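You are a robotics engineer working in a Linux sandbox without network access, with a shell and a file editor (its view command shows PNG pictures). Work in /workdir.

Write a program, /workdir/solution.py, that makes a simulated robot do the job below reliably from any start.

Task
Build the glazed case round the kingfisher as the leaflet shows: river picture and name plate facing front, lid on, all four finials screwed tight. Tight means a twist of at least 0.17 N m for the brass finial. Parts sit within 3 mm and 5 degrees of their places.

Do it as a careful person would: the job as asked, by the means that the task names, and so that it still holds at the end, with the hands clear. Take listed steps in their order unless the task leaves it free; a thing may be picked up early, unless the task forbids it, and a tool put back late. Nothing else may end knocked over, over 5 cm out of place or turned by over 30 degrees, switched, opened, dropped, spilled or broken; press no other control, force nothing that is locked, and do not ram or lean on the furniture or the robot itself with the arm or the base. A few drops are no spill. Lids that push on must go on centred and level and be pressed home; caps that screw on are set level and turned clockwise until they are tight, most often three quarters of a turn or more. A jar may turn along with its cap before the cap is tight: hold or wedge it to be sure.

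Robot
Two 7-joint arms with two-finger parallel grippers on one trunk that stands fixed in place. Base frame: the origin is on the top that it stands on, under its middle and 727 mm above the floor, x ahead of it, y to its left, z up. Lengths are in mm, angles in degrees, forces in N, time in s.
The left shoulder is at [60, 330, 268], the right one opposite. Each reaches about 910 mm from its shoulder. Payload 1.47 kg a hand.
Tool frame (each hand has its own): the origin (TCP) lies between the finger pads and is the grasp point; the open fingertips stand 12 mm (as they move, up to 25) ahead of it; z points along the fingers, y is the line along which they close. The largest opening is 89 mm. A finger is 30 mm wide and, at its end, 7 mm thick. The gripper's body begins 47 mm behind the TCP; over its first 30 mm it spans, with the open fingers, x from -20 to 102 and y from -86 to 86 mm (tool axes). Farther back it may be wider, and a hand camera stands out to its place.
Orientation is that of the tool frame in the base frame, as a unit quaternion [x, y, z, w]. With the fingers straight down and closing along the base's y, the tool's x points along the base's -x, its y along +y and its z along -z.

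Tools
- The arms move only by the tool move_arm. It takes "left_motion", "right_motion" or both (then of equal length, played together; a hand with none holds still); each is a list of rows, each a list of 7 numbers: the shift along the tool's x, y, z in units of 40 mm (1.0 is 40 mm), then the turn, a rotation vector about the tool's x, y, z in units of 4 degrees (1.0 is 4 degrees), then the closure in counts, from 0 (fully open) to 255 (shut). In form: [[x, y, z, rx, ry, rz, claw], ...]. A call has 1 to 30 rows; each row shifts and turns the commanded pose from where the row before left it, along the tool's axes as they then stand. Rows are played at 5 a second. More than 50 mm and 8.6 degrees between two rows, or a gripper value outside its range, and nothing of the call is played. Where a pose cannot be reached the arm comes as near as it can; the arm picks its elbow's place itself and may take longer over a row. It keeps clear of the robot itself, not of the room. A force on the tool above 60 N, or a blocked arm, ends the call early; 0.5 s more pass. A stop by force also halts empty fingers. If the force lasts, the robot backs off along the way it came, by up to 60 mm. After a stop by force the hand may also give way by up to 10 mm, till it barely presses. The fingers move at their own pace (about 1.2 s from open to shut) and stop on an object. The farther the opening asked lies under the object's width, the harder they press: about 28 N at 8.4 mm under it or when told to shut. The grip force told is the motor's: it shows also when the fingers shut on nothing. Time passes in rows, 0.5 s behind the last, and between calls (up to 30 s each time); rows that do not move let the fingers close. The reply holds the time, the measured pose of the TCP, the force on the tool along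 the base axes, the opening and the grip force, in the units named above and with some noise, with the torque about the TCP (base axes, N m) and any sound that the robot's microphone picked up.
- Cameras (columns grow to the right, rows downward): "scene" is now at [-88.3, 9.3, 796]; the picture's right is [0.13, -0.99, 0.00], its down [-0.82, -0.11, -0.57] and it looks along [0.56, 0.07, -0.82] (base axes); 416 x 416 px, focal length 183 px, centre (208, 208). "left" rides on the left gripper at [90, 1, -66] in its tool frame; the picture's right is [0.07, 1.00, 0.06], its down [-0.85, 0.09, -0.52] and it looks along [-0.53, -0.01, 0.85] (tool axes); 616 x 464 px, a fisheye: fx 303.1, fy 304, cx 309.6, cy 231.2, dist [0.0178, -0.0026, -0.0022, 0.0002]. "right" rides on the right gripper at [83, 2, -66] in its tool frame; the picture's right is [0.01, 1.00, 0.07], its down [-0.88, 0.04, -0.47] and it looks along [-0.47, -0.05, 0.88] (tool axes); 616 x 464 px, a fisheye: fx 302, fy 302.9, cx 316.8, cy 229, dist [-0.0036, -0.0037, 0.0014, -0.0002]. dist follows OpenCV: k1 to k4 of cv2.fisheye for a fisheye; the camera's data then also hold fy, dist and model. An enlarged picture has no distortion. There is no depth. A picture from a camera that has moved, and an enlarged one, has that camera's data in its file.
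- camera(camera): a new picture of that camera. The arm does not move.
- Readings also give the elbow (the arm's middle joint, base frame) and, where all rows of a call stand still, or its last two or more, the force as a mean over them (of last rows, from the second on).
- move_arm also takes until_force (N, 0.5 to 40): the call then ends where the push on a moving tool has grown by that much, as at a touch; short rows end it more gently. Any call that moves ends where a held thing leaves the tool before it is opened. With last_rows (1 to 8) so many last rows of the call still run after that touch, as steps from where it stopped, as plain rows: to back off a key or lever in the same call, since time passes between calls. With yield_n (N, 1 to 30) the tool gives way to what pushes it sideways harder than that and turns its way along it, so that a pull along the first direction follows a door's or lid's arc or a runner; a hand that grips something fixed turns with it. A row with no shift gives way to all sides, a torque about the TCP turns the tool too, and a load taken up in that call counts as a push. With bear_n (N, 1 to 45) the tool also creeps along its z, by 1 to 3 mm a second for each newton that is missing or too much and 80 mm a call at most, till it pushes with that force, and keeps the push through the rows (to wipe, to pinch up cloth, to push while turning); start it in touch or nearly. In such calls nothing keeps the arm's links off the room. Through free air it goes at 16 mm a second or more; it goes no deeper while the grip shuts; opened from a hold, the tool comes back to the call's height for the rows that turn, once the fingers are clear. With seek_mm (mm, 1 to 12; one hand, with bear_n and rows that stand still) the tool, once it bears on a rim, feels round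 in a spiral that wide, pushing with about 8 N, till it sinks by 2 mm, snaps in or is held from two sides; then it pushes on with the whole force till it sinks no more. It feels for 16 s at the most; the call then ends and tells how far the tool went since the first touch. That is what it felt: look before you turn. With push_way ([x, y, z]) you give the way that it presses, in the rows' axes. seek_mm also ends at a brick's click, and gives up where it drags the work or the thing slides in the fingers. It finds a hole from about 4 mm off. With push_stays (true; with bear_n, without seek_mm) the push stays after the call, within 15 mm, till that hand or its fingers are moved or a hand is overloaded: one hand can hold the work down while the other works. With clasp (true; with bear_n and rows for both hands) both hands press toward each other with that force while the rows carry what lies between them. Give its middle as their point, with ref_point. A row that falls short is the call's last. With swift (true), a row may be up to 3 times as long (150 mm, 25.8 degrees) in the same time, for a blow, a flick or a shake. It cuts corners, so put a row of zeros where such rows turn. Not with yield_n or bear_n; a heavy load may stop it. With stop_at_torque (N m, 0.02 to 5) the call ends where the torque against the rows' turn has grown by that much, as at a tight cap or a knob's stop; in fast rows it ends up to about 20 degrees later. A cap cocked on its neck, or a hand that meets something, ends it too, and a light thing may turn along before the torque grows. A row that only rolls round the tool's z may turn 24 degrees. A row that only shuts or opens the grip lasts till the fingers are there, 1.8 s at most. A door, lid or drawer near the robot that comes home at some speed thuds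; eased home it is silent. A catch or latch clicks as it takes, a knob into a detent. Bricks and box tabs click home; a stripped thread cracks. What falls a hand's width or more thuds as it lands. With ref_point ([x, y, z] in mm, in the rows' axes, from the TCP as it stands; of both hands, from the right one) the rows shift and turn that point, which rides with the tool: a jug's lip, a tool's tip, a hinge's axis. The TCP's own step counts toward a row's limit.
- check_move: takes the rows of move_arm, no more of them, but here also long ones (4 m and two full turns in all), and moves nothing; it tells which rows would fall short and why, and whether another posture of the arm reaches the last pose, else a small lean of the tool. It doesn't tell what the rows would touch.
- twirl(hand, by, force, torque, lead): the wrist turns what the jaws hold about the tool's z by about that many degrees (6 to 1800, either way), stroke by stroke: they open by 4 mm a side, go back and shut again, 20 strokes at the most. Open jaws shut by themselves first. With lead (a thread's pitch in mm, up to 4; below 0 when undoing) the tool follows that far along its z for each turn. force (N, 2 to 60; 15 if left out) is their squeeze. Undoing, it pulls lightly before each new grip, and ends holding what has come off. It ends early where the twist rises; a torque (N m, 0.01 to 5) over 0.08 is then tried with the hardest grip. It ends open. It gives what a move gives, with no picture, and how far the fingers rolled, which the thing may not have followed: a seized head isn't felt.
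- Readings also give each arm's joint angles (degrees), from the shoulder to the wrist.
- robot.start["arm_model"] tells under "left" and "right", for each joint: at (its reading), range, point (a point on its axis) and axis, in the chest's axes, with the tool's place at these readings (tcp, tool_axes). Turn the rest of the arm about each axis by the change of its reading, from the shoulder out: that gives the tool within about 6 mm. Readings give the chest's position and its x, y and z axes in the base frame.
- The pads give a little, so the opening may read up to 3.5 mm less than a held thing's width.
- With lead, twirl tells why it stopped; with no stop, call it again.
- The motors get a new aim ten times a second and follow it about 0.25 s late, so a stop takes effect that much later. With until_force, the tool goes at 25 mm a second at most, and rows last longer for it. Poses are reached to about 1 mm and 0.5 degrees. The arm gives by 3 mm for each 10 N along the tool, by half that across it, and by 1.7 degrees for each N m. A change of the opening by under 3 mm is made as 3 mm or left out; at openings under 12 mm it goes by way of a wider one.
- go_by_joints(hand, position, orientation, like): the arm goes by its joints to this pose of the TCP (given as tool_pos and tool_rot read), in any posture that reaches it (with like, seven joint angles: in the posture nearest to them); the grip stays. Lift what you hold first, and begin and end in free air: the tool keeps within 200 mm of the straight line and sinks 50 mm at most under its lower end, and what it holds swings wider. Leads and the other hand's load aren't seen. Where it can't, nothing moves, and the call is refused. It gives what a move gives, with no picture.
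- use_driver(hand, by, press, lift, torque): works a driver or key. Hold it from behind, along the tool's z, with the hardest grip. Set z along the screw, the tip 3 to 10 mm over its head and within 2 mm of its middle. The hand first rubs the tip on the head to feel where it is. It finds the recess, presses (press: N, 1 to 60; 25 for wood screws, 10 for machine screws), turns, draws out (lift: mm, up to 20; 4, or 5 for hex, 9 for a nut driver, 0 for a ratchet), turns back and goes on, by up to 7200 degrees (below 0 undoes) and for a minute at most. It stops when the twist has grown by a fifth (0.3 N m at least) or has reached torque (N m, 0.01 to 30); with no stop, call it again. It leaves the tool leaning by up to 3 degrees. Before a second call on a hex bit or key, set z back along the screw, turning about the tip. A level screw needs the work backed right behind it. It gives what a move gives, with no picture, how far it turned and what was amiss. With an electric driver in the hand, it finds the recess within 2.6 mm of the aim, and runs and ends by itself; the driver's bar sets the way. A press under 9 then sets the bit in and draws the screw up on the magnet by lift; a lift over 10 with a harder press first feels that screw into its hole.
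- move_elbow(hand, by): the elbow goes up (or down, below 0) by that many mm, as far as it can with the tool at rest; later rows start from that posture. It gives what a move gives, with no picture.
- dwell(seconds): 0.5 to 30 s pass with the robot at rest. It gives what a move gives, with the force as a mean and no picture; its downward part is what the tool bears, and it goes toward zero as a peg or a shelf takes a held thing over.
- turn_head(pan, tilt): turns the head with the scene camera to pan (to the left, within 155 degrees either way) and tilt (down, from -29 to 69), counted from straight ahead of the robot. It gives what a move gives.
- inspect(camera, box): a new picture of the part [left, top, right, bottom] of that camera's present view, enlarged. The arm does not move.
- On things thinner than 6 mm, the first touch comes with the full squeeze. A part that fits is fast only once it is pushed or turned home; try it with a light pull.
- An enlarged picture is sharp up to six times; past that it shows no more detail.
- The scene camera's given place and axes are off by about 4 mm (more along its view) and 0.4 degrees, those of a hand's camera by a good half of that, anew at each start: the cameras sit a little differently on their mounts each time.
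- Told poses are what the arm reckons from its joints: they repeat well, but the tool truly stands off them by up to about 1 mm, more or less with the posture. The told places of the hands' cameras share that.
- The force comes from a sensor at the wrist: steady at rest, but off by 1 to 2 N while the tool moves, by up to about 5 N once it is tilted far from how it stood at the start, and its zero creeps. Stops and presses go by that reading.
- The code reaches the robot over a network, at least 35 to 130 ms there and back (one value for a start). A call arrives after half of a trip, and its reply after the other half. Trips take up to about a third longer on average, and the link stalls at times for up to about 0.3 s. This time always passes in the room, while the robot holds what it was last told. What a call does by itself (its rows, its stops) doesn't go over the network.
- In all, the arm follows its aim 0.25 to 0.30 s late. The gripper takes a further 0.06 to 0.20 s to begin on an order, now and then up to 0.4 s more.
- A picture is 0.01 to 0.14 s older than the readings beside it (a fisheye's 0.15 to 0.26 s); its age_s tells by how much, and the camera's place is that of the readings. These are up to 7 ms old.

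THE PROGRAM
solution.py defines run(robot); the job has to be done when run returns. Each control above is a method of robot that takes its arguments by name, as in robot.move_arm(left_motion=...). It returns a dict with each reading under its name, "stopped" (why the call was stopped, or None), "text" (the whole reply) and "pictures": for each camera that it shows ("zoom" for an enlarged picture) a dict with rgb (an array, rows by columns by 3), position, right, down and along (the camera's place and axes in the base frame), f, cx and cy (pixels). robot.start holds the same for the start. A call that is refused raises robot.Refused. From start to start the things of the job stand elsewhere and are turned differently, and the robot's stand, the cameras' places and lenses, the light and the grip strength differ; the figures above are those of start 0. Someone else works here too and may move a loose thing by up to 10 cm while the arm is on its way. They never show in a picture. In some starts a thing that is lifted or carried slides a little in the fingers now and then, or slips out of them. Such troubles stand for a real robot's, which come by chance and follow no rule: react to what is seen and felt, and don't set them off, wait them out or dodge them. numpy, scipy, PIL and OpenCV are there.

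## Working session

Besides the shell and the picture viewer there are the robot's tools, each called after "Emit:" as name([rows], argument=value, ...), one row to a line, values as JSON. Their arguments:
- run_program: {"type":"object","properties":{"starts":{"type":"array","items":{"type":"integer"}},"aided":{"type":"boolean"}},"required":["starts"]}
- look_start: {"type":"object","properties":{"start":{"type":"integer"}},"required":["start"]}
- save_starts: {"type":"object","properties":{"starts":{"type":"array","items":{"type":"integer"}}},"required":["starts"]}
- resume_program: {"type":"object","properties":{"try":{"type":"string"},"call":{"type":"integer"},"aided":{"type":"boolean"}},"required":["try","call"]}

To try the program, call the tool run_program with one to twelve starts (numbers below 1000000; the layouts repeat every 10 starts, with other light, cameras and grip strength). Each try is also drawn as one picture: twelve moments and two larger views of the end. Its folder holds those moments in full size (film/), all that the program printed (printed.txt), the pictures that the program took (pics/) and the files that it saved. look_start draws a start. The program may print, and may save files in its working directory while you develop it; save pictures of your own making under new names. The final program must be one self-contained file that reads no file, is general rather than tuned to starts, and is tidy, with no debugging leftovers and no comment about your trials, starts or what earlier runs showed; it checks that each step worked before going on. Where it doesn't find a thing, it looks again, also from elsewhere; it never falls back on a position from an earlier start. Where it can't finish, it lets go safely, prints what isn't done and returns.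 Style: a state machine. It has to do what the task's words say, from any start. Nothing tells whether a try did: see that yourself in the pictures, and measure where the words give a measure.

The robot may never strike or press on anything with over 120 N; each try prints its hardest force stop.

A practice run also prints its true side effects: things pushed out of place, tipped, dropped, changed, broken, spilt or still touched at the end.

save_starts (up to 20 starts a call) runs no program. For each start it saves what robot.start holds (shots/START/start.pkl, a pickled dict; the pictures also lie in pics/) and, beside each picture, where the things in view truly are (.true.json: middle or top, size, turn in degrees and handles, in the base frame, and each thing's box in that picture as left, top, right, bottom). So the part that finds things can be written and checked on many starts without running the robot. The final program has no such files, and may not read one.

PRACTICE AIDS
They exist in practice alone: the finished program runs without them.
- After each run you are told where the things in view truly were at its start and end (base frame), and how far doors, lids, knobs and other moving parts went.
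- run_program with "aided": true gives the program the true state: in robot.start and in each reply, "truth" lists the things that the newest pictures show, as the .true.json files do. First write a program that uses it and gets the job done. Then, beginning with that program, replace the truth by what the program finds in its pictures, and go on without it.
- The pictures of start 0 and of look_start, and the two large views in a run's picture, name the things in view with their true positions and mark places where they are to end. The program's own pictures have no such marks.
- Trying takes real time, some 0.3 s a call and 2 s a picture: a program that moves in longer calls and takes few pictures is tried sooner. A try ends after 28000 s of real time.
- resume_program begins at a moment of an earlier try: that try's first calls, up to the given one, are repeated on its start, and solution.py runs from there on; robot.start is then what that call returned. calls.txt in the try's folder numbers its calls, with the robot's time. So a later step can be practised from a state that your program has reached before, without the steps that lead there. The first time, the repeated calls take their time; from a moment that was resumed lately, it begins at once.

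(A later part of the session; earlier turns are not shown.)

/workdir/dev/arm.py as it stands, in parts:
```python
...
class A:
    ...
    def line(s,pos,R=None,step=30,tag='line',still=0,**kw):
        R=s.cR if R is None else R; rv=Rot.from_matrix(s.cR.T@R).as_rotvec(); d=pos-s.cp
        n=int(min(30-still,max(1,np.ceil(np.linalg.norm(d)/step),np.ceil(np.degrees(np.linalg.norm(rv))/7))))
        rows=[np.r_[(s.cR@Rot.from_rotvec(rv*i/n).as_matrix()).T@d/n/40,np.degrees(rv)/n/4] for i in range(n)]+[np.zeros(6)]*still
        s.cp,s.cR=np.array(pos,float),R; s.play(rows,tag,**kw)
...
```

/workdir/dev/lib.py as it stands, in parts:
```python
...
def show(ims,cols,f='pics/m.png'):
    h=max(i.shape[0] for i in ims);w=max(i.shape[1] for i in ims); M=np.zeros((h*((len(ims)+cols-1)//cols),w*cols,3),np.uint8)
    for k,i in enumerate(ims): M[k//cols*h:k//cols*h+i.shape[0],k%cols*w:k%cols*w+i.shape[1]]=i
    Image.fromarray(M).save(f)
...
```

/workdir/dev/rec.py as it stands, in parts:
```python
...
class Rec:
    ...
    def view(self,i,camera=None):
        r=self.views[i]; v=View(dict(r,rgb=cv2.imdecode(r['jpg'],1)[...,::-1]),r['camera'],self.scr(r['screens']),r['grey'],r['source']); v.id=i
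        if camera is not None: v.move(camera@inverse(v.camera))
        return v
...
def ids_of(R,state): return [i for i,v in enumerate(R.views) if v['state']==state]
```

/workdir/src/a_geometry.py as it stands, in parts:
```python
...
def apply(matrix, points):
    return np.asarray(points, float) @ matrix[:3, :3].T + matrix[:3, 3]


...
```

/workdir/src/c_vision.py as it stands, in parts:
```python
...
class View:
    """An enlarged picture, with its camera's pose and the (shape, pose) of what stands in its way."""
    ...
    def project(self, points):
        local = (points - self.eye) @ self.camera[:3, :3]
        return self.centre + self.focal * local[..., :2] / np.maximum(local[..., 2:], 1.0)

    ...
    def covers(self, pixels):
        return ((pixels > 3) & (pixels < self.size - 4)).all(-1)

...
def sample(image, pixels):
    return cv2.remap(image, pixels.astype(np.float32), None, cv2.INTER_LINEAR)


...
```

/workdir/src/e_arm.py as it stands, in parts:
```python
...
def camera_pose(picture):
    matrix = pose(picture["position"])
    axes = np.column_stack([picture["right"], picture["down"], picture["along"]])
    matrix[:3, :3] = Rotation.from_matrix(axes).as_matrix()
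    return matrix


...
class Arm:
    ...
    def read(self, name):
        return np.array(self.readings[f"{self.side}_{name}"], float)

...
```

Emit:
run_program(starts=[100,101,102,103,105,106,107,108,109,112,116,119])

```text
start 100: the program ran to its end; ended at 2006 s after 962 calls; force stops 0; side effects: none; picture: runs/028_start100/film.png
truly, at the start (base frame, mm): case plinth middle [525.0, 31.0, 88.0], turned 58.0 degrees; grooved pillar middle [460.0, -137.0, 64.0], turned -18.0 degrees; grooved pillar middle [451.0, -173.0, 64.0], turned 106.0 degrees; grooved pillar middle [407.0, -124.0, 64.0], turned 135.0 degrees; grooved pillar middle [390.0, -159.0, 64.0], turned -119.0 degrees; painted backdrop middle [261.0, -78.0, 66.0], turned 58.0 degrees; narrow pane middle [263.0, -206.0, 66.0], turned 58.0 degrees; narrow pane middle [326.0, -246.0, 66.0], turned 58.0 degrees; wide pane middle [340.0, -84.0, 66.0], turned 58.0 degrees; kingfisher middle [666.0, 146.0, 63.0], turned 58.0 degrees; reed tuft middle [713.0, 221.0, 53.0], turned 19.0 degrees; river pebble middle [748.0, 276.0, 20.0], turned -65.0 degrees; kingfisher name plate middle [398.0, -286.0, 19.0], turned -122.0 degrees; case lid middle [551.0, 313.0, 24.0], turned 58.0 degrees; brass finial middle [596.0, 193.0, 14.0], turned 88.0 degrees; brass finial middle [631.0, 232.0, 14.0], turned -64.0 degrees
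truly, at the end (base frame, mm): case plinth middle [523.0, 32.0, 88.0], turned 57.0 degrees; grooved pillar middle [514.0, -57.0, 95.0], turned -34.0 degrees; grooved pillar middle [434.0, -4.0, 95.0], turned 148.0 degrees; grooved pillar middle [601.0, 76.0, 95.0], turned 149.0 degrees; grooved pillar middle [519.0, 129.0, 95.0], turned -36.0 degrees; painted backdrop middle [477.0, 62.0, 97.0], turned 57.0 degrees; narrow pane middle [560.0, 102.0, 97.0], turned 147.0 degrees; narrow pane middle [474.0, -30.0, 97.0], turned -34.0 degrees; wide pane middle [558.0, 9.0, 97.0], turned 57.0 degrees; kingfisher middle [516.0, 33.0, 82.0], turned 57.0 degrees; reed tuft middle [528.0, 89.0, 75.0], turned 179.0 degrees; river pebble middle [505.0, -4.0, 42.0], turned -122.0 degrees; kingfisher name plate middle [578.0, -3.0, 42.0], turned 57.0 degrees; case lid middle [517.0, 36.0, 173.0], turned 57.0 degrees; brass finial middle [433.0, -4.0, 178.0], turned -34.0 degrees; brass finial middle [515.0, -57.0, 178.0], turned -170.0 degrees
approach: the finial is not where it was
The case is built and all four finials are tight.
sim 2006 real 4638

start 101: the program ran to its end; ended at 2009 s after 847 calls; force stops 0; side effects: none; picture: runs/028_start101/film.png
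truly, at the start (base frame, mm): case plinth middle [451.0, -5.0, 92.0], turned 37.0 degrees; grooved pillar middle [331.0, -140.0, 67.0], turned 130.0 degrees; grooved pillar middle [302.0, -178.0, 67.0], turned -144.0 degrees; grooved pillar middle [291.0, -109.0, 67.0], turned 124.0 degrees; grooved pillar middle [248.0, -163.0, 67.0], turned -15.0 degrees; painted backdrop middle [159.0, -13.0, 69.0], turned 37.0 degrees; narrow pane middle [114.0, -137.0, 69.0], turned 37.0 degrees; narrow pane middle [160.0, -198.0, 69.0], turned 37.0 degrees; wide pane middle [232.0, -48.0, 69.0], turned 37.0 degrees; kingfisher middle [629.0, 54.0, 66.0], turned 37.0 degrees; reed tuft middle [701.0, 109.0, 56.0], turned -52.0 degrees; river pebble middle [755.0, 149.0, 22.0], turned -162.0 degrees; kingfisher name plate middle [214.0, -263.0, 21.0], turned -145.0 degrees; case lid middle [579.0, 256.0, 26.0], turned 37.0 degrees; brass finial middle [584.0, 98.0, 16.0], turned -129.0 degrees; brass finial middle [611.0, 125.0, 16.0], turned -34.0 degrees
truly, at the end (base frame, mm): case plinth middle [450.0, -4.0, 92.0], turned 37.0 degrees; grooved pillar middle [351.0, -6.0, 99.0], turned -141.0 degrees; grooved pillar middle [410.0, -86.0, 99.0], turned -144.0 degrees; grooved pillar middle [482.0, 91.0, 99.0], turned 37.0 degrees; grooved pillar middle [541.0, 12.0, 99.0], turned 37.0 degrees; painted backdrop middle [416.0, 42.0, 101.0], turned 37.0 degrees; narrow pane middle [512.0, 51.0, 101.0], turned -53.0 degrees; narrow pane middle [381.0, -46.0, 101.0], turned 126.0 degrees; wide pane middle [475.0, -37.0, 101.0], turned 37.0 degrees; kingfisher middle [444.0, 1.0, 85.0], turned 37.0 degrees; reed tuft middle [475.0, 49.0, 78.0], turned 59.0 degrees; river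 pebble middle [421.0, -31.0, 45.0], turned 42.0 degrees; kingfisher name plate middle [490.0, -57.0, 44.0], turned 37.0 degrees; case lid middle [444.0, 3.0, 179.0], turned 37.0 degrees; brass finial middle [351.0, -6.0, 184.0], turned -80.0 degrees; brass finial middle [410.0, -86.0, 184.0], turned -3.0 degrees
The case is built and all four finials are tight.
sim 2008 real 4550

start 102: the program ran to its end; ended at 2042 s after 1720 calls; force stops 0; side effects: halcyon side1 on the floor; picture: runs/028_start102/film.png
truly, at the start (base frame, mm): case plinth middle [535.0, -4.0, 88.0], turned 54.0 degrees; grooved pillar middle [451.0, -179.0, 64.0], turned -118.0 degrees; grooved pillar middle [418.0, -217.0, 64.0], turned 58.0 degrees; grooved pillar middle [422.0, -136.0, 64.0], turned 148.0 degrees; grooved pillar middle [386.0, -184.0, 64.0], turned 119.0 degrees; painted backdrop middle [343.0, -106.0, 66.0], turned 54.0 degrees; narrow pane middle [257.0, -222.0, 66.0], turned 54.0 degrees; narrow pane middle [317.0, -266.0, 66.0], turned 54.0 degrees; wide pane middle [264.0, -94.0, 66.0], turned 54.0 degrees; kingfisher middle [684.0, 100.0, 63.0], turned 54.0 degrees; reed tuft middle [736.0, 171.0, 53.0], turned 17.0 degrees; river pebble middle [775.0, 224.0, 20.0], turned 2.0 degrees; kingfisher name plate middle [385.0, -311.0, 19.0], turned -126.0 degrees; case lid middle [581.0, 275.0, 24.0], turned 54.0 degrees; brass finial middle [628.0, 126.0, 14.0], turned -109.0 degrees; brass finial middle [659.0, 172.0, 14.0], turned -97.0 degrees
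truly, at the end (base frame, mm): case plinth middle [535.0, -4.0, 88.0], turned 53.0 degrees; grooved pillar middle [615.0, 36.0, 99.0], turned -97.0 degrees; grooved pillar middle [443.0, -35.0, 95.0], turned 53.0 degrees; grooved pillar middle [537.0, 92.0, 99.0], turned 119.0 degrees; grooved pillar middle [520.0, -92.0, 95.0], turned -126.0 degrees; painted backdrop middle [486.0, 31.0, 97.0], turned 57.0 degrees; narrow pane middle [481.0, -64.0, 97.0], turned -37.0 degrees; narrow pane middle [1045.0, -603.0, -726.0], turned 64.0 degrees; wide pane middle [569.0, -30.0, 97.0], turned 51.0 degrees; kingfisher middle [528.0, -2.0, 82.0], turned 55.0 degrees; reed tuft middle [543.0, 52.0, 75.0], turned 130.0 degrees; river pebble middle [514.0, -38.0, 42.0], turned -159.0 degrees; kingfisher name plate middle [587.0, -42.0, 42.0], turned 53.0 degrees; case lid middle [582.0, 275.0, 24.0], turned 54.0 degrees; brass finial middle [628.0, 126.0, 14.0], turned -109.0 degrees; brass finial middle [659.0, 172.0, 14.0], turned -97.0 degrees
carry: the part slipped out of the fingers
carry: the part slipped out of the fingers
choose: no narrow pane is to be seen
choose: no narrow pane is to be seen
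approach: the narrow pane is not where it was
carry: the part slipped out of the fingers
press: the pillar sticks 124 mm over its seat
press: the pillar sticks 122 mm over its seat
press: the pillar sticks 122 mm over its seat
press: the pillar sticks 124 mm over its seat
press: the pillar sticks 122 mm over its seat
press: the pillar sticks 122 mm over its seat
Not done: pillar x 2, narrow pane x 1, lid x 1, finial x 4
sim 2042 real 4394

start 103: the program ran to its end; ended at 1909 s after 846 calls; force stops 0; side effects: none; picture: runs/028_start103/film.png
truly, at the start (base frame, mm): case plinth middle [456.0, 20.0, 88.0], turned 39.0 degrees; grooved pillar middle [342.0, -144.0, 64.0], turned -153.0 degrees; grooved pillar middle [287.0, -189.0, 64.0], turned -102.0 degrees; grooved pillar middle [322.0, -98.0, 64.0], turned -154.0 degrees; grooved pillar middle [275.0, -111.0, 64.0], turned 77.0 degrees; painted backdrop middle [239.0, -33.0, 66.0], turned 39.0 degrees; narrow pane middle [124.0, -126.0, 66.0], turned 39.0 degrees; narrow pane middle [173.0, -186.0, 66.0], turned 39.0 degrees; wide pane middle [164.0, -1.0, 66.0], turned 39.0 degrees; kingfisher middle [630.0, 87.0, 63.0], turned 39.0 degrees; reed tuft middle [701.0, 144.0, 52.0], turned -152.0 degrees; river pebble middle [752.0, 187.0, 18.0], turned 150.0 degrees; kingfisher name plate middle [230.0, -248.0, 18.0], turned -141.0 degrees; case lid middle [572.0, 286.0, 22.0], turned 39.0 degrees; brass finial middle [553.0, 151.0, 12.0], turned 114.0 degrees; brass finial middle [630.0, 176.0, 12.0], turned -147.0 degrees
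truly, at the end (base frame, mm): case plinth middle [455.0, 21.0, 88.0], turned 39.0 degrees; grooved pillar middle [418.0, -63.0, 95.0], turned -143.0 degrees; grooved pillar middle [356.0, 14.0, 95.0], turned -52.0 degrees; grooved pillar middle [545.0, 40.0, 95.0], turned 129.0 degrees; grooved pillar middle [482.0, 116.0, 95.0], turned 130.0 degrees; painted backdrop middle [419.0, 65.0, 97.0], turned 39.0 degrees; narrow pane middle [514.0, 78.0, 97.0], turned -51.0 degrees; narrow pane middle [387.0, -25.0, 97.0], turned -51.0 degrees; wide pane middle [482.0, -11.0, 97.0], turned 39.0 degrees; kingfisher middle [449.0, 25.0, 82.0], turned 40.0 degrees; reed tuft middle [478.0, 75.0, 75.0], turned -41.0 degrees; river pebble middle [426.0, -8.0, 41.0], turned -10.0 degrees; kingfisher name plate middle [497.0, -30.0, 41.0], turned 39.0 degrees; case lid middle [451.0, 26.0, 175.0], turned 39.0 degrees; brass finial middle [545.0, 39.0, 181.0], turned 90.0 degrees; brass finial middle [482.0, 117.0, 181.0], turned -125.0 degrees
The case is built and all four finials are tight.
sim 1909 real 4288

start 105: the program ran to its end; ended at 2040 s after 843 calls; force stops 0; side effects: none; picture: runs/028_start105/film.png
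truly, at the start (base frame, mm): case plinth middle [436.0, 48.0, 91.0], turned 46.0 degrees; grooved pillar middle [362.0, -121.0, 67.0], turned -127.0 degrees; grooved pillar middle [306.0, -137.0, 67.0], turned -112.0 degrees; grooved pillar middle [316.0, -80.0, 67.0], turned 62.0 degrees; grooved pillar middle [266.0, -110.0, 67.0], turned -71.0 degrees; painted backdrop middle [233.0, -27.0, 69.0], turned 46.0 degrees; narrow pane middle [132.0, -130.0, 69.0], turned 46.0 degrees; narrow pane middle [186.0, -182.0, 69.0], turned 46.0 degrees; wide pane middle [157.0, -5.0, 69.0], turned 46.0 degrees; kingfisher middle [597.0, 131.0, 66.0], turned 46.0 degrees; reed tuft middle [658.0, 195.0, 56.0], turned -90.0 degrees; river pebble middle [704.0, 242.0, 23.0], turned 55.0 degrees; kingfisher name plate middle [248.0, -235.0, 23.0], turned -134.0 degrees; case lid middle [519.0, 318.0, 27.0], turned 46.0 degrees; brass finial middle [544.0, 177.0, 17.0], turned -32.0 degrees; brass finial middle [563.0, 209.0, 17.0], turned 5.0 degrees
truly, at the end (base frame, mm): case plinth middle [437.0, 51.0, 91.0], turned 46.0 degrees; grooved pillar middle [342.0, 32.0, 98.0], turned -44.0 degrees; grooved pillar middle [521.0, 80.0, 98.0], turned -44.0 degrees; grooved pillar middle [451.0, 147.0, 98.0], turned 45.0 degrees; grooved pillar middle [412.0, -34.0, 98.0], turned -45.0 degrees; painted backdrop middle [396.0, 90.0, 100.0], turned 46.0 degrees; narrow pane middle [487.0, 114.0, 100.0], turned -44.0 degrees; narrow pane middle [378.0, -1.0, 100.0], turned -43.0 degrees; wide pane middle [467.0, 23.0, 100.0], turned 46.0 degrees; kingfisher middle [430.0, 54.0, 85.0], turned 47.0 degrees; reed tuft middle [452.0, 107.0, 78.0], turned -49.0 degrees; river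 pebble middle [413.0, 20.0, 46.0], turned 11.0 degrees; kingfisher name plate middle [483.0, 7.0, 45.0], turned 46.0 degrees; case lid middle [431.0, 56.0, 175.0], turned 46.0 degrees; brass finial middle [342.0, 32.0, 181.0], turned -99.0 degrees; brass finial middle [412.0, -34.0, 181.0], turned -57.0 degrees
The case is built and all four finials are tight.
sim 2040 real 4780

start 106: the program did not end by itself; ended at 1041 s after 786 calls; force stops 0; side effects: none; picture: runs/028_start106/film.png
truly, at the start (base frame, mm): case plinth middle [442.0, -10.0, 89.0], turned 39.0 degrees; grooved pillar middle [346.0, -169.0, 65.0], turned -145.0 degrees; grooved pillar middle [285.0, -215.0, 65.0], turned 55.0 degrees; grooved pillar middle [300.0, -129.0, 65.0], turned -116.0 degrees; grooved pillar middle [255.0, -148.0, 65.0], turned -37.0 degrees; painted backdrop middle [232.0, -61.0, 67.0], turned 39.0 degrees; narrow pane middle [120.0, -152.0, 67.0], turned 39.0 degrees; narrow pane middle [167.0, -210.0, 67.0], turned 39.0 degrees; wide pane middle [159.0, -30.0, 67.0], turned 39.0 degrees; kingfisher middle [612.0, 55.0, 64.0], turned 39.0 degrees; reed tuft middle [680.0, 111.0, 54.0], turned 41.0 degrees; river pebble middle [731.0, 152.0, 21.0], turned 66.0 degrees; kingfisher name plate middle [223.0, -270.0, 20.0], turned -141.0 degrees; case lid middle [555.0, 249.0, 25.0], turned 39.0 degrees; brass finial middle [564.0, 86.0, 15.0], turned 76.0 degrees; brass finial middle [612.0, 120.0, 15.0], turned -55.0 degrees
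truly, at the end (base frame, mm): case plinth middle [442.0, -10.0, 89.0], turned 39.0 degrees; grooved pillar middle [407.0, -91.0, 96.0], turned -50.0 degrees; grooved pillar middle [346.0, -17.0, 96.0], turned 38.0 degrees; grooved pillar middle [529.0, 9.0, 96.0], turned -49.0 degrees; grooved pillar middle [469.0, 83.0, 96.0], turned -51.0 degrees; painted backdrop middle [408.0, 33.0, 98.0], turned 39.0 degrees; narrow pane middle [499.0, 46.0, 98.0], turned 129.0 degrees; narrow pane middle [376.0, -54.0, 98.0], turned -51.0 degrees; wide pane middle [469.0, -41.0, 98.0], turned 39.0 degrees; kingfisher middle [435.0, -6.0, 82.0], turned 39.0 degrees; reed tuft middle [464.0, 43.0, 76.0], turned 143.0 degrees; river pebble middle [415.0, -37.0, 43.0], turned -94.0 degrees; kingfisher name plate middle [483.0, -59.0, 43.0], turned 39.0 degrees; case lid middle [556.0, 249.0, 25.0], turned 39.0 degrees; brass finial middle [564.0, 86.0, 15.0], turned 76.0 degrees; brass finial middle [612.0, 120.0, 15.0], turned -55.0 degrees
lift: the part slipped out of the fingers

start 107: the program did not end by itself; ended at 129 s after 147 calls; force stops 0; side effects: none; picture: runs/028_start107/film.png
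truly, at the start (base frame, mm): case plinth middle [445.0, 30.0, 90.0], turned 44.0 degrees; grooved pillar middle [356.0, -125.0, 67.0], turned -136.0 degrees; grooved pillar middle [331.0, -162.0, 67.0], turned 99.0 degrees; grooved pillar middle [310.0, -99.0, 67.0], turned -125.0 degrees; grooved pillar middle [271.0, -124.0, 67.0], turned 16.0 degrees; painted backdrop middle [241.0, -39.0, 68.0], turned 44.0 degrees; narrow pane middle [137.0, -140.0, 68.0], turned 44.0 degrees; narrow pane middle [189.0, -193.0, 68.0], turned 44.0 degrees; wide pane middle [165.0, -16.0, 68.0], turned 44.0 degrees; kingfisher middle [608.0, 108.0, 65.0], turned 44.0 degrees; reed tuft middle [671.0, 170.0, 55.0], turned 32.0 degrees; river pebble middle [718.0, 215.0, 23.0], turned 31.0 degrees; kingfisher name plate middle [250.0, -248.0, 22.0], turned -136.0 degrees; case lid middle [535.0, 296.0, 26.0], turned 44.0 degrees; brass finial middle [559.0, 162.0, 17.0], turned 159.0 degrees; brass finial middle [602.0, 188.0, 17.0], turned -10.0 degrees
truly, at the end (base frame, mm): case plinth middle [445.0, 30.0, 90.0], turned 44.0 degrees; grooved pillar middle [356.0, -125.0, 67.0], turned -136.0 degrees; grooved pillar middle [331.0, -162.0, 67.0], turned 99.0 degrees; grooved pillar middle [310.0, -99.0, 67.0], turned -125.0 degrees; grooved pillar middle [271.0, -124.0, 67.0], turned 16.0 degrees; painted backdrop middle [241.0, -39.0, 68.0], turned 44.0 degrees; narrow pane middle [137.0, -140.0, 68.0], turned 44.0 degrees; narrow pane middle [189.0, -193.0, 68.0], turned 44.0 degrees; wide pane middle [165.0, -16.0, 68.0], turned 44.0 degrees; kingfisher middle [608.0, 108.0, 65.0], turned 44.0 degrees; reed tuft middle [671.0, 170.0, 55.0], turned 32.0 degrees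; river pebble middle [718.0, 215.0, 23.0], turned 31.0 degrees; kingfisher name plate middle [250.0, -248.0, 22.0], turned -136.0 degrees; case lid middle [535.0, 296.0, 26.0], turned 44.0 degrees; brass finial middle [559.0, 162.0, 17.0], turned 159.0 degrees; brass finial middle [602.0, 188.0, 17.0], turned -10.0 degrees

start 108: the program ran to its end; ended at 2086 s after 998 calls; force stops 0; side effects: none; picture: runs/028_start108/film.png
truly, at the start (base frame, mm): case plinth middle [466.0, 7.0, 87.0], turned 48.0 degrees; grooved pillar middle [386.0, -151.0, 64.0], turned -132.0 degrees; grooved pillar middle [335.0, -218.0, 64.0], turned -47.0 degrees; grooved pillar middle [342.0, -111.0, 64.0], turned -132.0 degrees; grooved pillar middle [301.0, -179.0, 64.0], turned -87.0 degrees; painted backdrop middle [266.0, -73.0, 66.0], turned 48.0 degrees; narrow pane middle [169.0, -178.0, 66.0], turned 48.0 degrees; narrow pane middle [224.0, -228.0, 66.0], turned 48.0 degrees; wide pane middle [190.0, -53.0, 66.0], turned 48.0 degrees; kingfisher middle [623.0, 95.0, 63.0], turned 42.0 degrees; reed tuft middle [683.0, 159.0, 53.0], turned 3.0 degrees; river pebble middle [726.0, 207.0, 20.0], turned -99.0 degrees; kingfisher name plate middle [287.0, -280.0, 20.0], turned -132.0 degrees; case lid middle [540.0, 277.0, 24.0], turned 48.0 degrees; brass finial middle [569.0, 120.0, 14.0], turned 23.0 degrees; brass finial middle [601.0, 190.0, 14.0], turned -118.0 degrees
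truly, at the end (base frame, mm): case plinth middle [466.0, 8.0, 87.0], turned 47.0 degrees; grooved pillar middle [549.0, 37.0, 94.0], turned -43.0 degrees; grooved pillar middle [442.0, -77.0, 94.0], turned 47.0 degrees; grooved pillar middle [479.0, 103.0, 94.0], turned -132.0 degrees; grooved pillar middle [372.0, -12.0, 94.0], turned -43.0 degrees; painted backdrop middle [426.0, 45.0, 96.0], turned 47.0 degrees; narrow pane middle [514.0, 71.0, 96.0], turned 137.0 degrees; narrow pane middle [407.0, -45.0, 96.0], turned -43.0 degrees; wide pane middle [496.0, -20.0, 96.0], turned 47.0 degrees; kingfisher middle [459.0, 11.0, 81.0], turned 47.0 degrees; reed tuft middle [480.0, 63.0, 75.0], turned 172.0 degrees; river pebble middle [442.0, -24.0, 42.0], turned 93.0 degrees; kingfisher name plate middle [512.0, -36.0, 42.0], turned 47.0 degrees; case lid middle [461.0, 12.0, 171.0], turned 47.0 degrees; brass finial middle [372.0, -12.0, 177.0], turned 123.0 degrees; brass finial middle [479.0, 103.0, 177.0], turned 26.0 degrees
carry: the part slipped out of the fingers
The case is built and all four finials are tight.
sim 2086 real 4410

start 109: the program ran to its end; ended at 1575 s after 1371 calls; force stops 0; side effects: halcyon side0 on the floor; picture: runs/028_start109/film.png
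truly, at the start (base frame, mm): case plinth middle [538.0, 124.0, 87.0], turned 76.0 degrees; grooved pillar middle [540.0, -74.0, 63.0], turned -115.0 degrees; grooved pillar middle [527.0, -143.0, 63.0], turned -13.0 degrees; grooved pillar middle [498.0, -53.0, 63.0], turned -87.0 degrees; grooved pillar middle [471.0, -99.0, 63.0], turned -39.0 degrees; painted backdrop middle [324.0, -63.0, 65.0], turned 76.0 degrees; narrow pane middle [366.0, -184.0, 65.0], turned 76.0 degrees; narrow pane middle [438.0, -202.0, 65.0], turned 76.0 degrees; wide pane middle [400.0, -44.0, 65.0], turned 76.0 degrees; kingfisher middle [635.0, 277.0, 62.0], turned 76.0 degrees; reed tuft middle [656.0, 363.0, 51.0], turned 155.0 degrees; river pebble middle [671.0, 426.0, 19.0], turned -143.0 degrees; kingfisher name plate middle [519.0, -216.0, 18.0], turned -104.0 degrees; case lid middle [473.0, 398.0, 22.0], turned 76.0 degrees; brass finial middle [578.0, 266.0, 13.0], turned -52.0 degrees; brass finial middle [573.0, 337.0, 13.0], turned 76.0 degrees
truly, at the end (base frame, mm): case plinth middle [538.0, 124.0, 87.0], turned 76.0 degrees; grooved pillar middle [597.0, 191.0, 93.0], turned -102.0 degrees; grooved pillar middle [465.0, 60.0, 93.0], turned 75.0 degrees; grooved pillar middle [559.0, 37.0, 93.0], turned -13.0 degrees; grooved pillar middle [503.0, 214.0, 93.0], turned 76.0 degrees; painted backdrop middle [485.0, 138.0, 95.0], turned 76.0 degrees; narrow pane middle [802.0, -256.0, -727.0], turned -146.0 degrees; narrow pane middle [550.0, 201.0, 95.0], turned 166.0 degrees; wide pane middle [579.0, 114.0, 95.0], turned 76.0 degrees; kingfisher middle [531.0, 123.0, 80.0], turned 79.0 degrees; reed tuft middle [523.0, 179.0, 74.0], turned -6.0 degrees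; river pebble middle [533.0, 84.0, 41.0], turned 170.0 degrees; kingfisher name plate middle [600.0, 109.0, 40.0], turned 75.0 degrees; case lid middle [473.0, 398.0, 22.0], turned 76.0 degrees; brass finial middle [578.0, 266.0, 13.0], turned -52.0 degrees; brass finial middle [573.0, 337.0, 13.0], turned 76.0 degrees
carry: the part slipped out of the fingers
choose: no narrow pane is to be seen
choose: no narrow pane is to be seen
choose: no narrow pane is to be seen
choose: no narrow pane is to be seen
survey: the tray cannot be looked at
survey: the tray cannot be looked at
Not done: narrow pane x 1, lid x 1, finial x 4
sim 1575 real 3301

start 112: the program did not end by itself; ended at 179 s after 136 calls; force stops 0; side effects: none; picture: runs/028_start112/film.png
truly, at the start (base frame, mm): case plinth middle [535.0, -4.0, 88.0], turned 54.0 degrees; grooved pillar middle [451.0, -179.0, 64.0], turned -118.0 degrees; grooved pillar middle [418.0, -217.0, 64.0], turned 58.0 degrees; grooved pillar middle [422.0, -136.0, 64.0], turned 148.0 degrees; grooved pillar middle [386.0, -184.0, 64.0], turned 119.0 degrees; painted backdrop middle [343.0, -106.0, 66.0], turned 54.0 degrees; narrow pane middle [257.0, -222.0, 66.0], turned 54.0 degrees; narrow pane middle [317.0, -266.0, 66.0], turned 54.0 degrees; wide pane middle [264.0, -94.0, 66.0], turned 54.0 degrees; kingfisher middle [684.0, 100.0, 63.0], turned 54.0 degrees; reed tuft middle [736.0, 171.0, 53.0], turned 17.0 degrees; river pebble middle [775.0, 224.0, 20.0], turned 2.0 degrees; kingfisher name plate middle [385.0, -311.0, 19.0], turned -126.0 degrees; case lid middle [581.0, 275.0, 24.0], turned 54.0 degrees; brass finial middle [628.0, 126.0, 14.0], turned -109.0 degrees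; brass finial middle [659.0, 172.0, 14.0], turned -97.0 degrees
truly, at the end (base frame, mm): case plinth middle [535.0, -4.0, 88.0], turned 54.0 degrees; grooved pillar middle [451.0, -179.0, 64.0], turned -118.0 degrees; grooved pillar middle [418.0, -217.0, 64.0], turned 58.0 degrees; grooved pillar middle [422.0, -136.0, 64.0], turned 148.0 degrees; grooved pillar middle [386.0, -184.0, 64.0], turned 119.0 degrees; painted backdrop middle [343.0, -106.0, 66.0], turned 54.0 degrees; narrow pane middle [257.0, -222.0, 66.0], turned 54.0 degrees; narrow pane middle [317.0, -266.0, 66.0], turned 54.0 degrees; wide pane middle [264.0, -94.0, 66.0], turned 54.0 degrees; kingfisher middle [684.0, 100.0, 63.0], turned 54.0 degrees; reed tuft middle [736.0, 171.0, 53.0], turned 17.0 degrees; kingfisher name plate middle [385.0, -311.0, 19.0], turned -126.0 degrees; case lid middle [581.0, 275.0, 24.0], turned 54.0 degrees; brass finial middle [628.0, 126.0, 14.0], turned -109.0 degrees; brass finial middle [659.0, 172.0, 14.0], turned -97.0 degrees; brass finial middle [704.0, 205.0, 14.0], turned -153.0 degrees

start 116: the program ran to its end; ended at 2096 s after 984 calls; force stops 0; side effects: none; picture: runs/028_start116/film.png
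truly, at the start (base frame, mm): case plinth middle [442.0, -10.0, 89.0], turned 39.0 degrees; grooved pillar middle [346.0, -169.0, 65.0], turned -145.0 degrees; grooved pillar middle [285.0, -215.0, 65.0], turned 55.0 degrees; grooved pillar middle [300.0, -129.0, 65.0], turned -116.0 degrees; grooved pillar middle [255.0, -148.0, 65.0], turned -37.0 degrees; painted backdrop middle [232.0, -61.0, 67.0], turned 39.0 degrees; narrow pane middle [120.0, -152.0, 67.0], turned 39.0 degrees; narrow pane middle [167.0, -210.0, 67.0], turned 39.0 degrees; wide pane middle [159.0, -30.0, 67.0], turned 39.0 degrees; kingfisher middle [612.0, 55.0, 64.0], turned 39.0 degrees; reed tuft middle [680.0, 111.0, 54.0], turned 41.0 degrees; river pebble middle [731.0, 152.0, 21.0], turned 66.0 degrees; kingfisher name plate middle [223.0, -270.0, 20.0], turned -141.0 degrees; case lid middle [555.0, 249.0, 25.0], turned 39.0 degrees; brass finial middle [564.0, 86.0, 15.0], turned 76.0 degrees; brass finial middle [612.0, 120.0, 15.0], turned -55.0 degrees
truly, at the end (base frame, mm): case plinth middle [441.0, -7.0, 89.0], turned 40.0 degrees; grooved pillar middle [407.0, -90.0, 96.0], turned -50.0 degrees; grooved pillar middle [344.0, -16.0, 96.0], turned 40.0 degrees; grooved pillar middle [528.0, 13.0, 96.0], turned -49.0 degrees; grooved pillar middle [466.0, 87.0, 96.0], turned -50.0 degrees; painted backdrop middle [405.0, 35.0, 98.0], turned 41.0 degrees; narrow pane middle [497.0, 50.0, 98.0], turned 130.0 degrees; narrow pane middle [376.0, -52.0, 98.0], turned 130.0 degrees; wide pane middle [467.0, -38.0, 98.0], turned 41.0 degrees; kingfisher middle [434.0, -2.0, 82.0], turned 39.0 degrees; reed tuft middle [462.0, 47.0, 76.0], turned -157.0 degrees; river pebble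 middle [414.0, -35.0, 43.0], turned -98.0 degrees; kingfisher name plate middle [482.0, -55.0, 43.0], turned 40.0 degrees; case lid middle [436.0, -2.0, 173.0], turned 40.0 degrees; brass finial middle [344.0, -15.0, 179.0], turned 31.0 degrees; brass finial middle [407.0, -89.0, 179.0], turned -43.0 degrees
approach: the finial is not where it was
The case is built and all four finials are tight.
sim 2096 real 4811

start 119: the program did not end by itself; ended at 120 s after 146 calls; force stops 0; side effects: none; picture: runs/028_start119/film.png
truly, at the start (base frame, mm): case plinth middle [538.0, 124.0, 87.0], turned 76.0 degrees; grooved pillar middle [540.0, -74.0, 63.0], turned -115.0 degrees; grooved pillar middle [527.0, -143.0, 63.0], turned -13.0 degrees; grooved pillar middle [498.0, -53.0, 63.0], turned -87.0 degrees; grooved pillar middle [471.0, -99.0, 63.0], turned -39.0 degrees; painted backdrop middle [324.0, -63.0, 65.0], turned 76.0 degrees; narrow pane middle [366.0, -184.0, 65.0], turned 76.0 degrees; narrow pane middle [438.0, -202.0, 65.0], turned 76.0 degrees; wide pane middle [400.0, -44.0, 65.0], turned 76.0 degrees; kingfisher middle [635.0, 277.0, 62.0], turned 76.0 degrees; reed tuft middle [656.0, 363.0, 51.0], turned 155.0 degrees; river pebble middle [671.0, 426.0, 19.0], turned -143.0 degrees; kingfisher name plate middle [519.0, -216.0, 18.0], turned -104.0 degrees; case lid middle [473.0, 398.0, 22.0], turned 76.0 degrees; brass finial middle [578.0, 266.0, 13.0], turned -52.0 degrees; brass finial middle [573.0, 337.0, 13.0], turned 76.0 degrees
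truly, at the end (base frame, mm): case plinth middle [538.0, 124.0, 87.0], turned 76.0 degrees; grooved pillar middle [540.0, -74.0, 63.0], turned -115.0 degrees; grooved pillar middle [527.0, -143.0, 63.0], turned -13.0 degrees; grooved pillar middle [498.0, -53.0, 63.0], turned -87.0 degrees; grooved pillar middle [471.0, -99.0, 63.0], turned -39.0 degrees; painted backdrop middle [324.0, -63.0, 65.0], turned 76.0 degrees; narrow pane middle [366.0, -184.0, 65.0], turned 76.0 degrees; narrow pane middle [438.0, -202.0, 65.0], turned 76.0 degrees; wide pane middle [400.0, -44.0, 65.0], turned 76.0 degrees; kingfisher middle [635.0, 277.0, 62.0], turned 76.0 degrees; reed tuft middle [656.0, 363.0, 51.0], turned 155.0 degrees; river pebble middle [671.0, 426.0, 19.0], turned -143.0 degrees; kingfisher name plate middle [519.0, -216.0, 18.0], turned -104.0 degrees; case lid middle [473.0, 398.0, 22.0], turned 76.0 degrees; brass finial middle [578.0, 266.0, 13.0], turned -52.0 degrees; brass finial middle [573.0, 337.0, 13.0], turned 76.0 degrees
```

```bash
cd /workdir; ls runs/028_start107; tail -n 3 runs/028_start107/{printed,log,calls}.txt | cut -c1-200; tail -n 5 runs/028_start106/log.txt | cut -c1-200; cat /sys/fs/cgroup/memory.events /sys/fs/cgroup/memory.max /sys/fs/cgroup/memory.peak 2>&1; free -m; df -h /workdir | tail -1; du -sh runs; for f in runs/028*/log.txt; do stat -c '%w %y %n' $f | cut -c12-19,47-56,72-; done
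```

```text
calls.txt
film
film.png
log.txt
pics
printed.txt
solution.py
==> runs/028_start107/printed.txt <==

==> runs/028_start107/log.txt <==
FIND_PLINTH  #3 t 8 real 7
  scale 0.9264 [439.9  35.7   4.1] [array([0. , 0.1, 0.4]), array([-0. , -0.1, -0.4])] [[0.09, -0.12], [0.13, -0.15]]
SURVEY  #49 t 71 real 82

==> runs/028_start107/calls.txt <==
145 125.5 s inspect
146 125.6 s inspect
147 129.3 s go_by_joints
RECOVER lid #637 t 923 real 1923
    #638 l move P [252.2 121.7  90.6] F [-0.1 -0.4  0.1] w 0.0  
WAKE  #638 t 924 real 1926
    #639 l move P [252.4 122.8 318. ] F [-0.1 -0.5  0. ] w 0.0  
SURVEY  #640 t 929 real 1931
cat: /sys/fs/cgroup/memory.events: No such file or directory
cat: /sys/fs/cgroup/memory.max: No such file or directory
cat: /sys/fs/cgroup/memory.peak: No such file or directory
               total        used        free      shared  buff/cache   available
Mem:            3984         409        3327          13         517        3575
Swap:              0           0           0
/dev/vda        252G   19G   63G  24% /
18G	runs
00:08:34 01:25:51. runs/028_start100/log.txt
00:09:13 01:25:03. runs/028_start101/log.txt
00:09:38 01:22:52. runs/028_start102/log.txt
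00:07:17 01:18:44. runs/028_start103/log.txt
00:08:33 01:28:13. runs/028_start105/log.txt
00:09:21 00:41:31. runs/028_start106/log.txt
00:08:11 00:09:32. runs/028_start107/log.txt
00:07:37 01:21:07. runs/028_start108/log.txt
00:07:28 01:02:28. runs/028_start109/log.txt
00:09:43 00:11:26. runs/028_start112/log.txt
00:08:24 01:28:35. runs/028_start116/log.txt
00:07:26 00:11:13. runs/028_start119/log.txt
```

```bash
cd /workdir && for s in 102 109 108 106; do echo == $s; grep -B9 -A1 "slipped" runs/028_start$s/log.txt | grep -v "fit" | cut -c1-230 | head -n 26; done
```

```text
== 102
    #430 r move P [-240.2  -40.7  164.6] F [-0.4 -0.2  0. ] w 32.9  
PICK pillar #430 t 672 real 1471
    #431 r move P [-240.   -40.6  116.9] F [-0.7 -0.1  0.2] w 32.9 6 
    #432 r move P [-240.1  -40.6  116.8] F [-0.4 -0.2  0. ] w 20.4  
LIFT pillar #432 t 676 real 1476
    #433 r move P [-240.2  -40.9  141.8] F [-0.6 -0.1 -0.2] w 20.4  
CARRY pillar #433 t 678 real 1480
    #434 r move P [-240.   -41.   318.7] F [-0.3  0.   0.1] w 0.0  heard: thud | stopped in row 6 (right hand): the held thing left the tool; the commanded pose is now the measured one
!! carry: the part slipped out of the fingers
RECOVER pillar #434 t 680 real 1485
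--
PICK narrow pane #735 t 1083 real 2452
    #736 r move P [-338.9   18.3  120.6] F [-0.4 -0.1 -0.2] w 14.8 6 
    #737 r move P [-338.5   18.2  121. ] F [-0.4 -0.1 -0.1] w 14.8  
    #738 r move P [-338.1   17.3  120.6] F [-0.8  0.3 -0.1] w 3.0  
LIFT narrow pane #738 t 1088 real 2459
    #739 r move P [-337.8   19.9  145.7] F [-0.7  0.1 -0.9] w 3.0  
CARRY narrow pane #739 t 1090 real 2464
    #740 r move P [-339.1   20.   317.8] F [-0.5 -0.1 -0.6] w 3.0  
    #741 r go_b P [-149.9   -3.1  335.1] F [-0.9  1.1 -2.6] w 0.0  heard: thud | stopped (right hand): the held thing left the tool; the commanded pose is now the measured one
!! carry: the part slipped out of the fingers
RECOVER narrow pane #741 t 1095 real 2472
--
    #1380 l move P [251.4 121.   79.2] F [-0.2  0.8  1.1] w 34.0  
PICK lid #1380 t 1684 real 3588
    #1381 l move P [251.3 121.8  45.9] F [-0.3  0.4  1.4] w 34.0 6 
== 109
    #543 l move P [-338.4   91.2  163.7] F [-0.8  0.  -0.5] w 14.8  
PICK narrow pane #543 t 819 real 1715
    #544 l move P [-338.4   89.3  120.6] F [-0.7 -0.1 -0.4] w 14.8 6 
    #545 l move P [-338.5   88.7  120.8] F [ 1.6 -0.5 -0.4] w 3.2  
LIFT narrow pane #545 t 823 real 1721
    #546 l move P [-338.4   90.2  145.6] F [-0.8 -0.1 -0.7] w 2.9  
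CARRY narrow pane #546 t 825 real 1726
    #547 l move P [-338.2   90.6  315.8] F [-0.8 -0.1 -0.9] w 2.9  
    #548 l go_b P [ -5.4 -13.9 319.9] F [ 1.5  3.8 -0.3] w 0.0  heard: thud | stopped (left hand): the held thing left the tool; the commanded pose is now the measured one
!! carry: the part slipped out of the fingers
RECOVER narrow pane #548 t 829 real 1733
== 108
    #740 l move P [320.8  -4.5  68.9] F [-0.3  2.5  0.4] w 35.2  
PICK finial #740 t 1495 real 3266
    #741 l move P [320.8  -5.1  28.2] F [-0.2  2.3  0.3] w 35.2 6 
    #742 l move P [320.7  -4.9  28. ] F [-0.2  2.4  0.3] w 23.2  
LIFT finial #742 t 1499 real 3271
    #743 l move P [320.7  -5.2  51.9] F [-0.4  2.3 -0.1] w 23.2  
CARRY finial #743 t 1501 real 3276
    #744 l move P [320.5  -4.7 148. ] F [-0.1  2.1 -0.3] w 0.0  stopped in row 4 (left hand): the held thing left the tool; the commanded pose is now the measured one
!! carry: the part slipped out of the fingers
RECOVER finial #744 t 1503 real 3279
== 106
    #630 l move P [251.7 120.8  79.2] F [-0.1 -0.7  0.5] w 33.6  
    #633 l move P [251.  120.7  78.9] F [-0.2 -0.5  0.3] w 33.6  
PICK lid #633 t 916 real 1912
    #634 l move P [251.  121.   45.4] F [-0.2 -0.4  0.4] w 33.6 6 
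    #635 l move P [251.  120.9  45.8] F [-0.2 -0.4  0.4] w 33.6  
    #636 l move P [251.9 121.8  45.8] F [ 0.  -0.4  0.2] w 21.6  
LIFT lid #636 t 921 real 1918
    #637 l move P [252.2 121.5  70.6] F [-0.1 -0.5  0.2] w 0.0  stopped in row 4 (left hand): the held thing left the tool; the commanded pose is now the measured one
!! lift: the part slipped out of the fingers
RECOVER lid #637 t 923 real 1923
```

View /workdir/runs/028_start109/film.png

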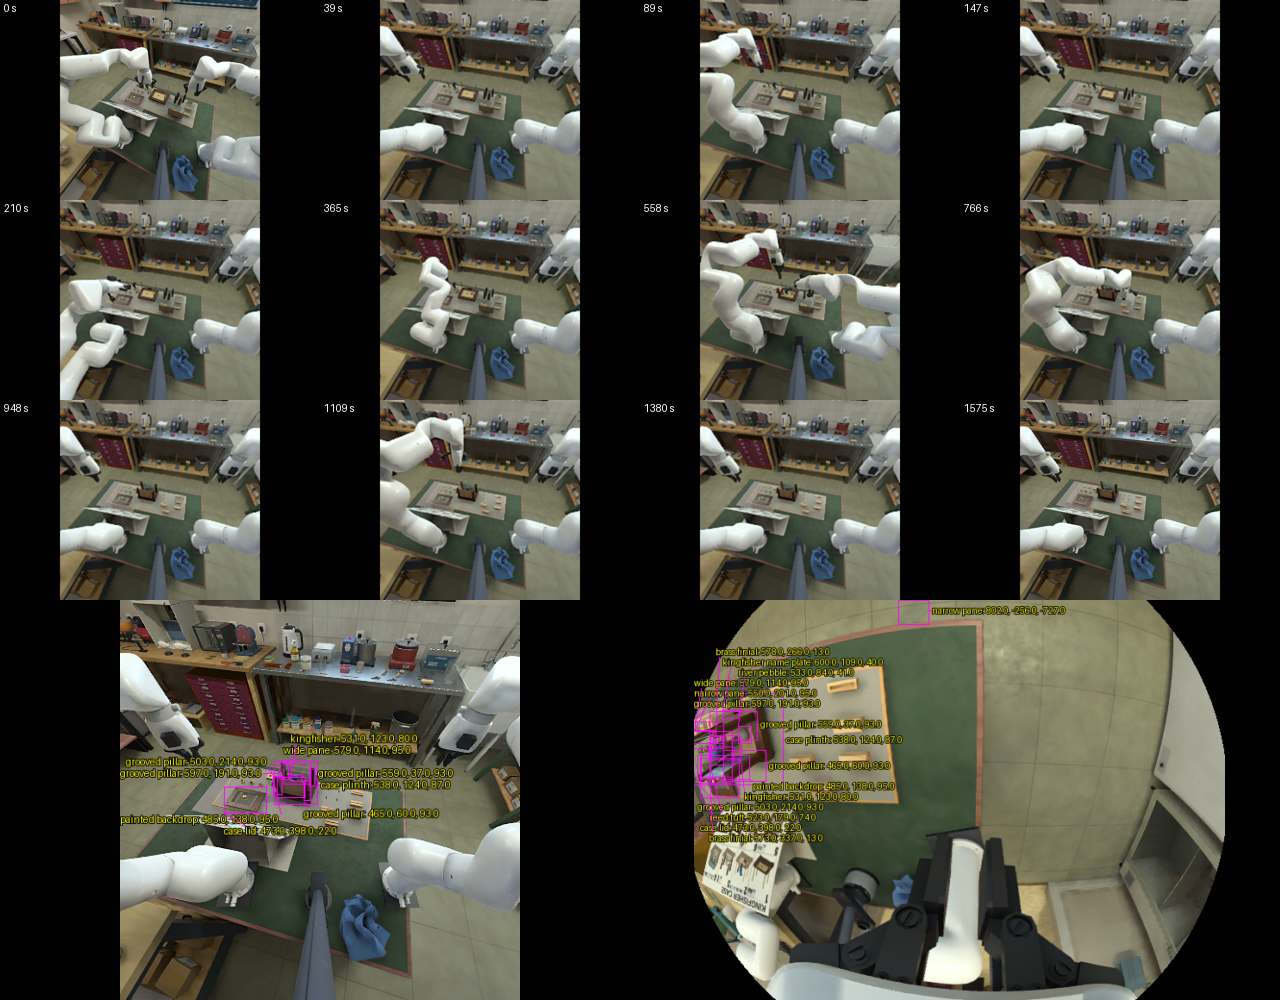

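```bash
cd /workdir && cat > /tmp/t.py <<'EOF'
exec(open('dev/rec.py').read())
ims=[]
for n in ['028_start100','028_start101','028_start102','028_start105','028_start108','028_start109']:
    R=Rec(n); S=R.snaps[0]; ids=ids_of(R,'survey')[:8]+ids_of(R,'find_plinth'); p=R.start['pictures']['scene']
    xs,ys=np.meshgrid(np.arange(-560,560,1.6),np.arange(330,-250,-1.6)); G=apply(S['case'],np.dstack([xs,ys,0*xs-4]))
    v=View(p,camera_pose(p)); im=sample(v.image,v.project(G))
    for i in ids[:8]:
        v=R.view(i); px=v.project(G); m=v.covers(px); im[m]=sample(v.image,px)[m]
    im=np.uint8(im*255).copy()
    for x in range(-500,501,100): cv2.line(im,(int((x+560)/1.6),0),(int((x+560)/1.6),400),(255,255,0) if x else (255,0,0),1)
    for y in range(-200,301,100): cv2.line(im,(0,int((330-y)/1.6)),(700,int((330-y)/1.6)),(255,255,0) if y else (255,0,0),1)
    ims.append(im)
show(ims,2)
EOF
python /tmp/t.py
```

```text
(no output)
```

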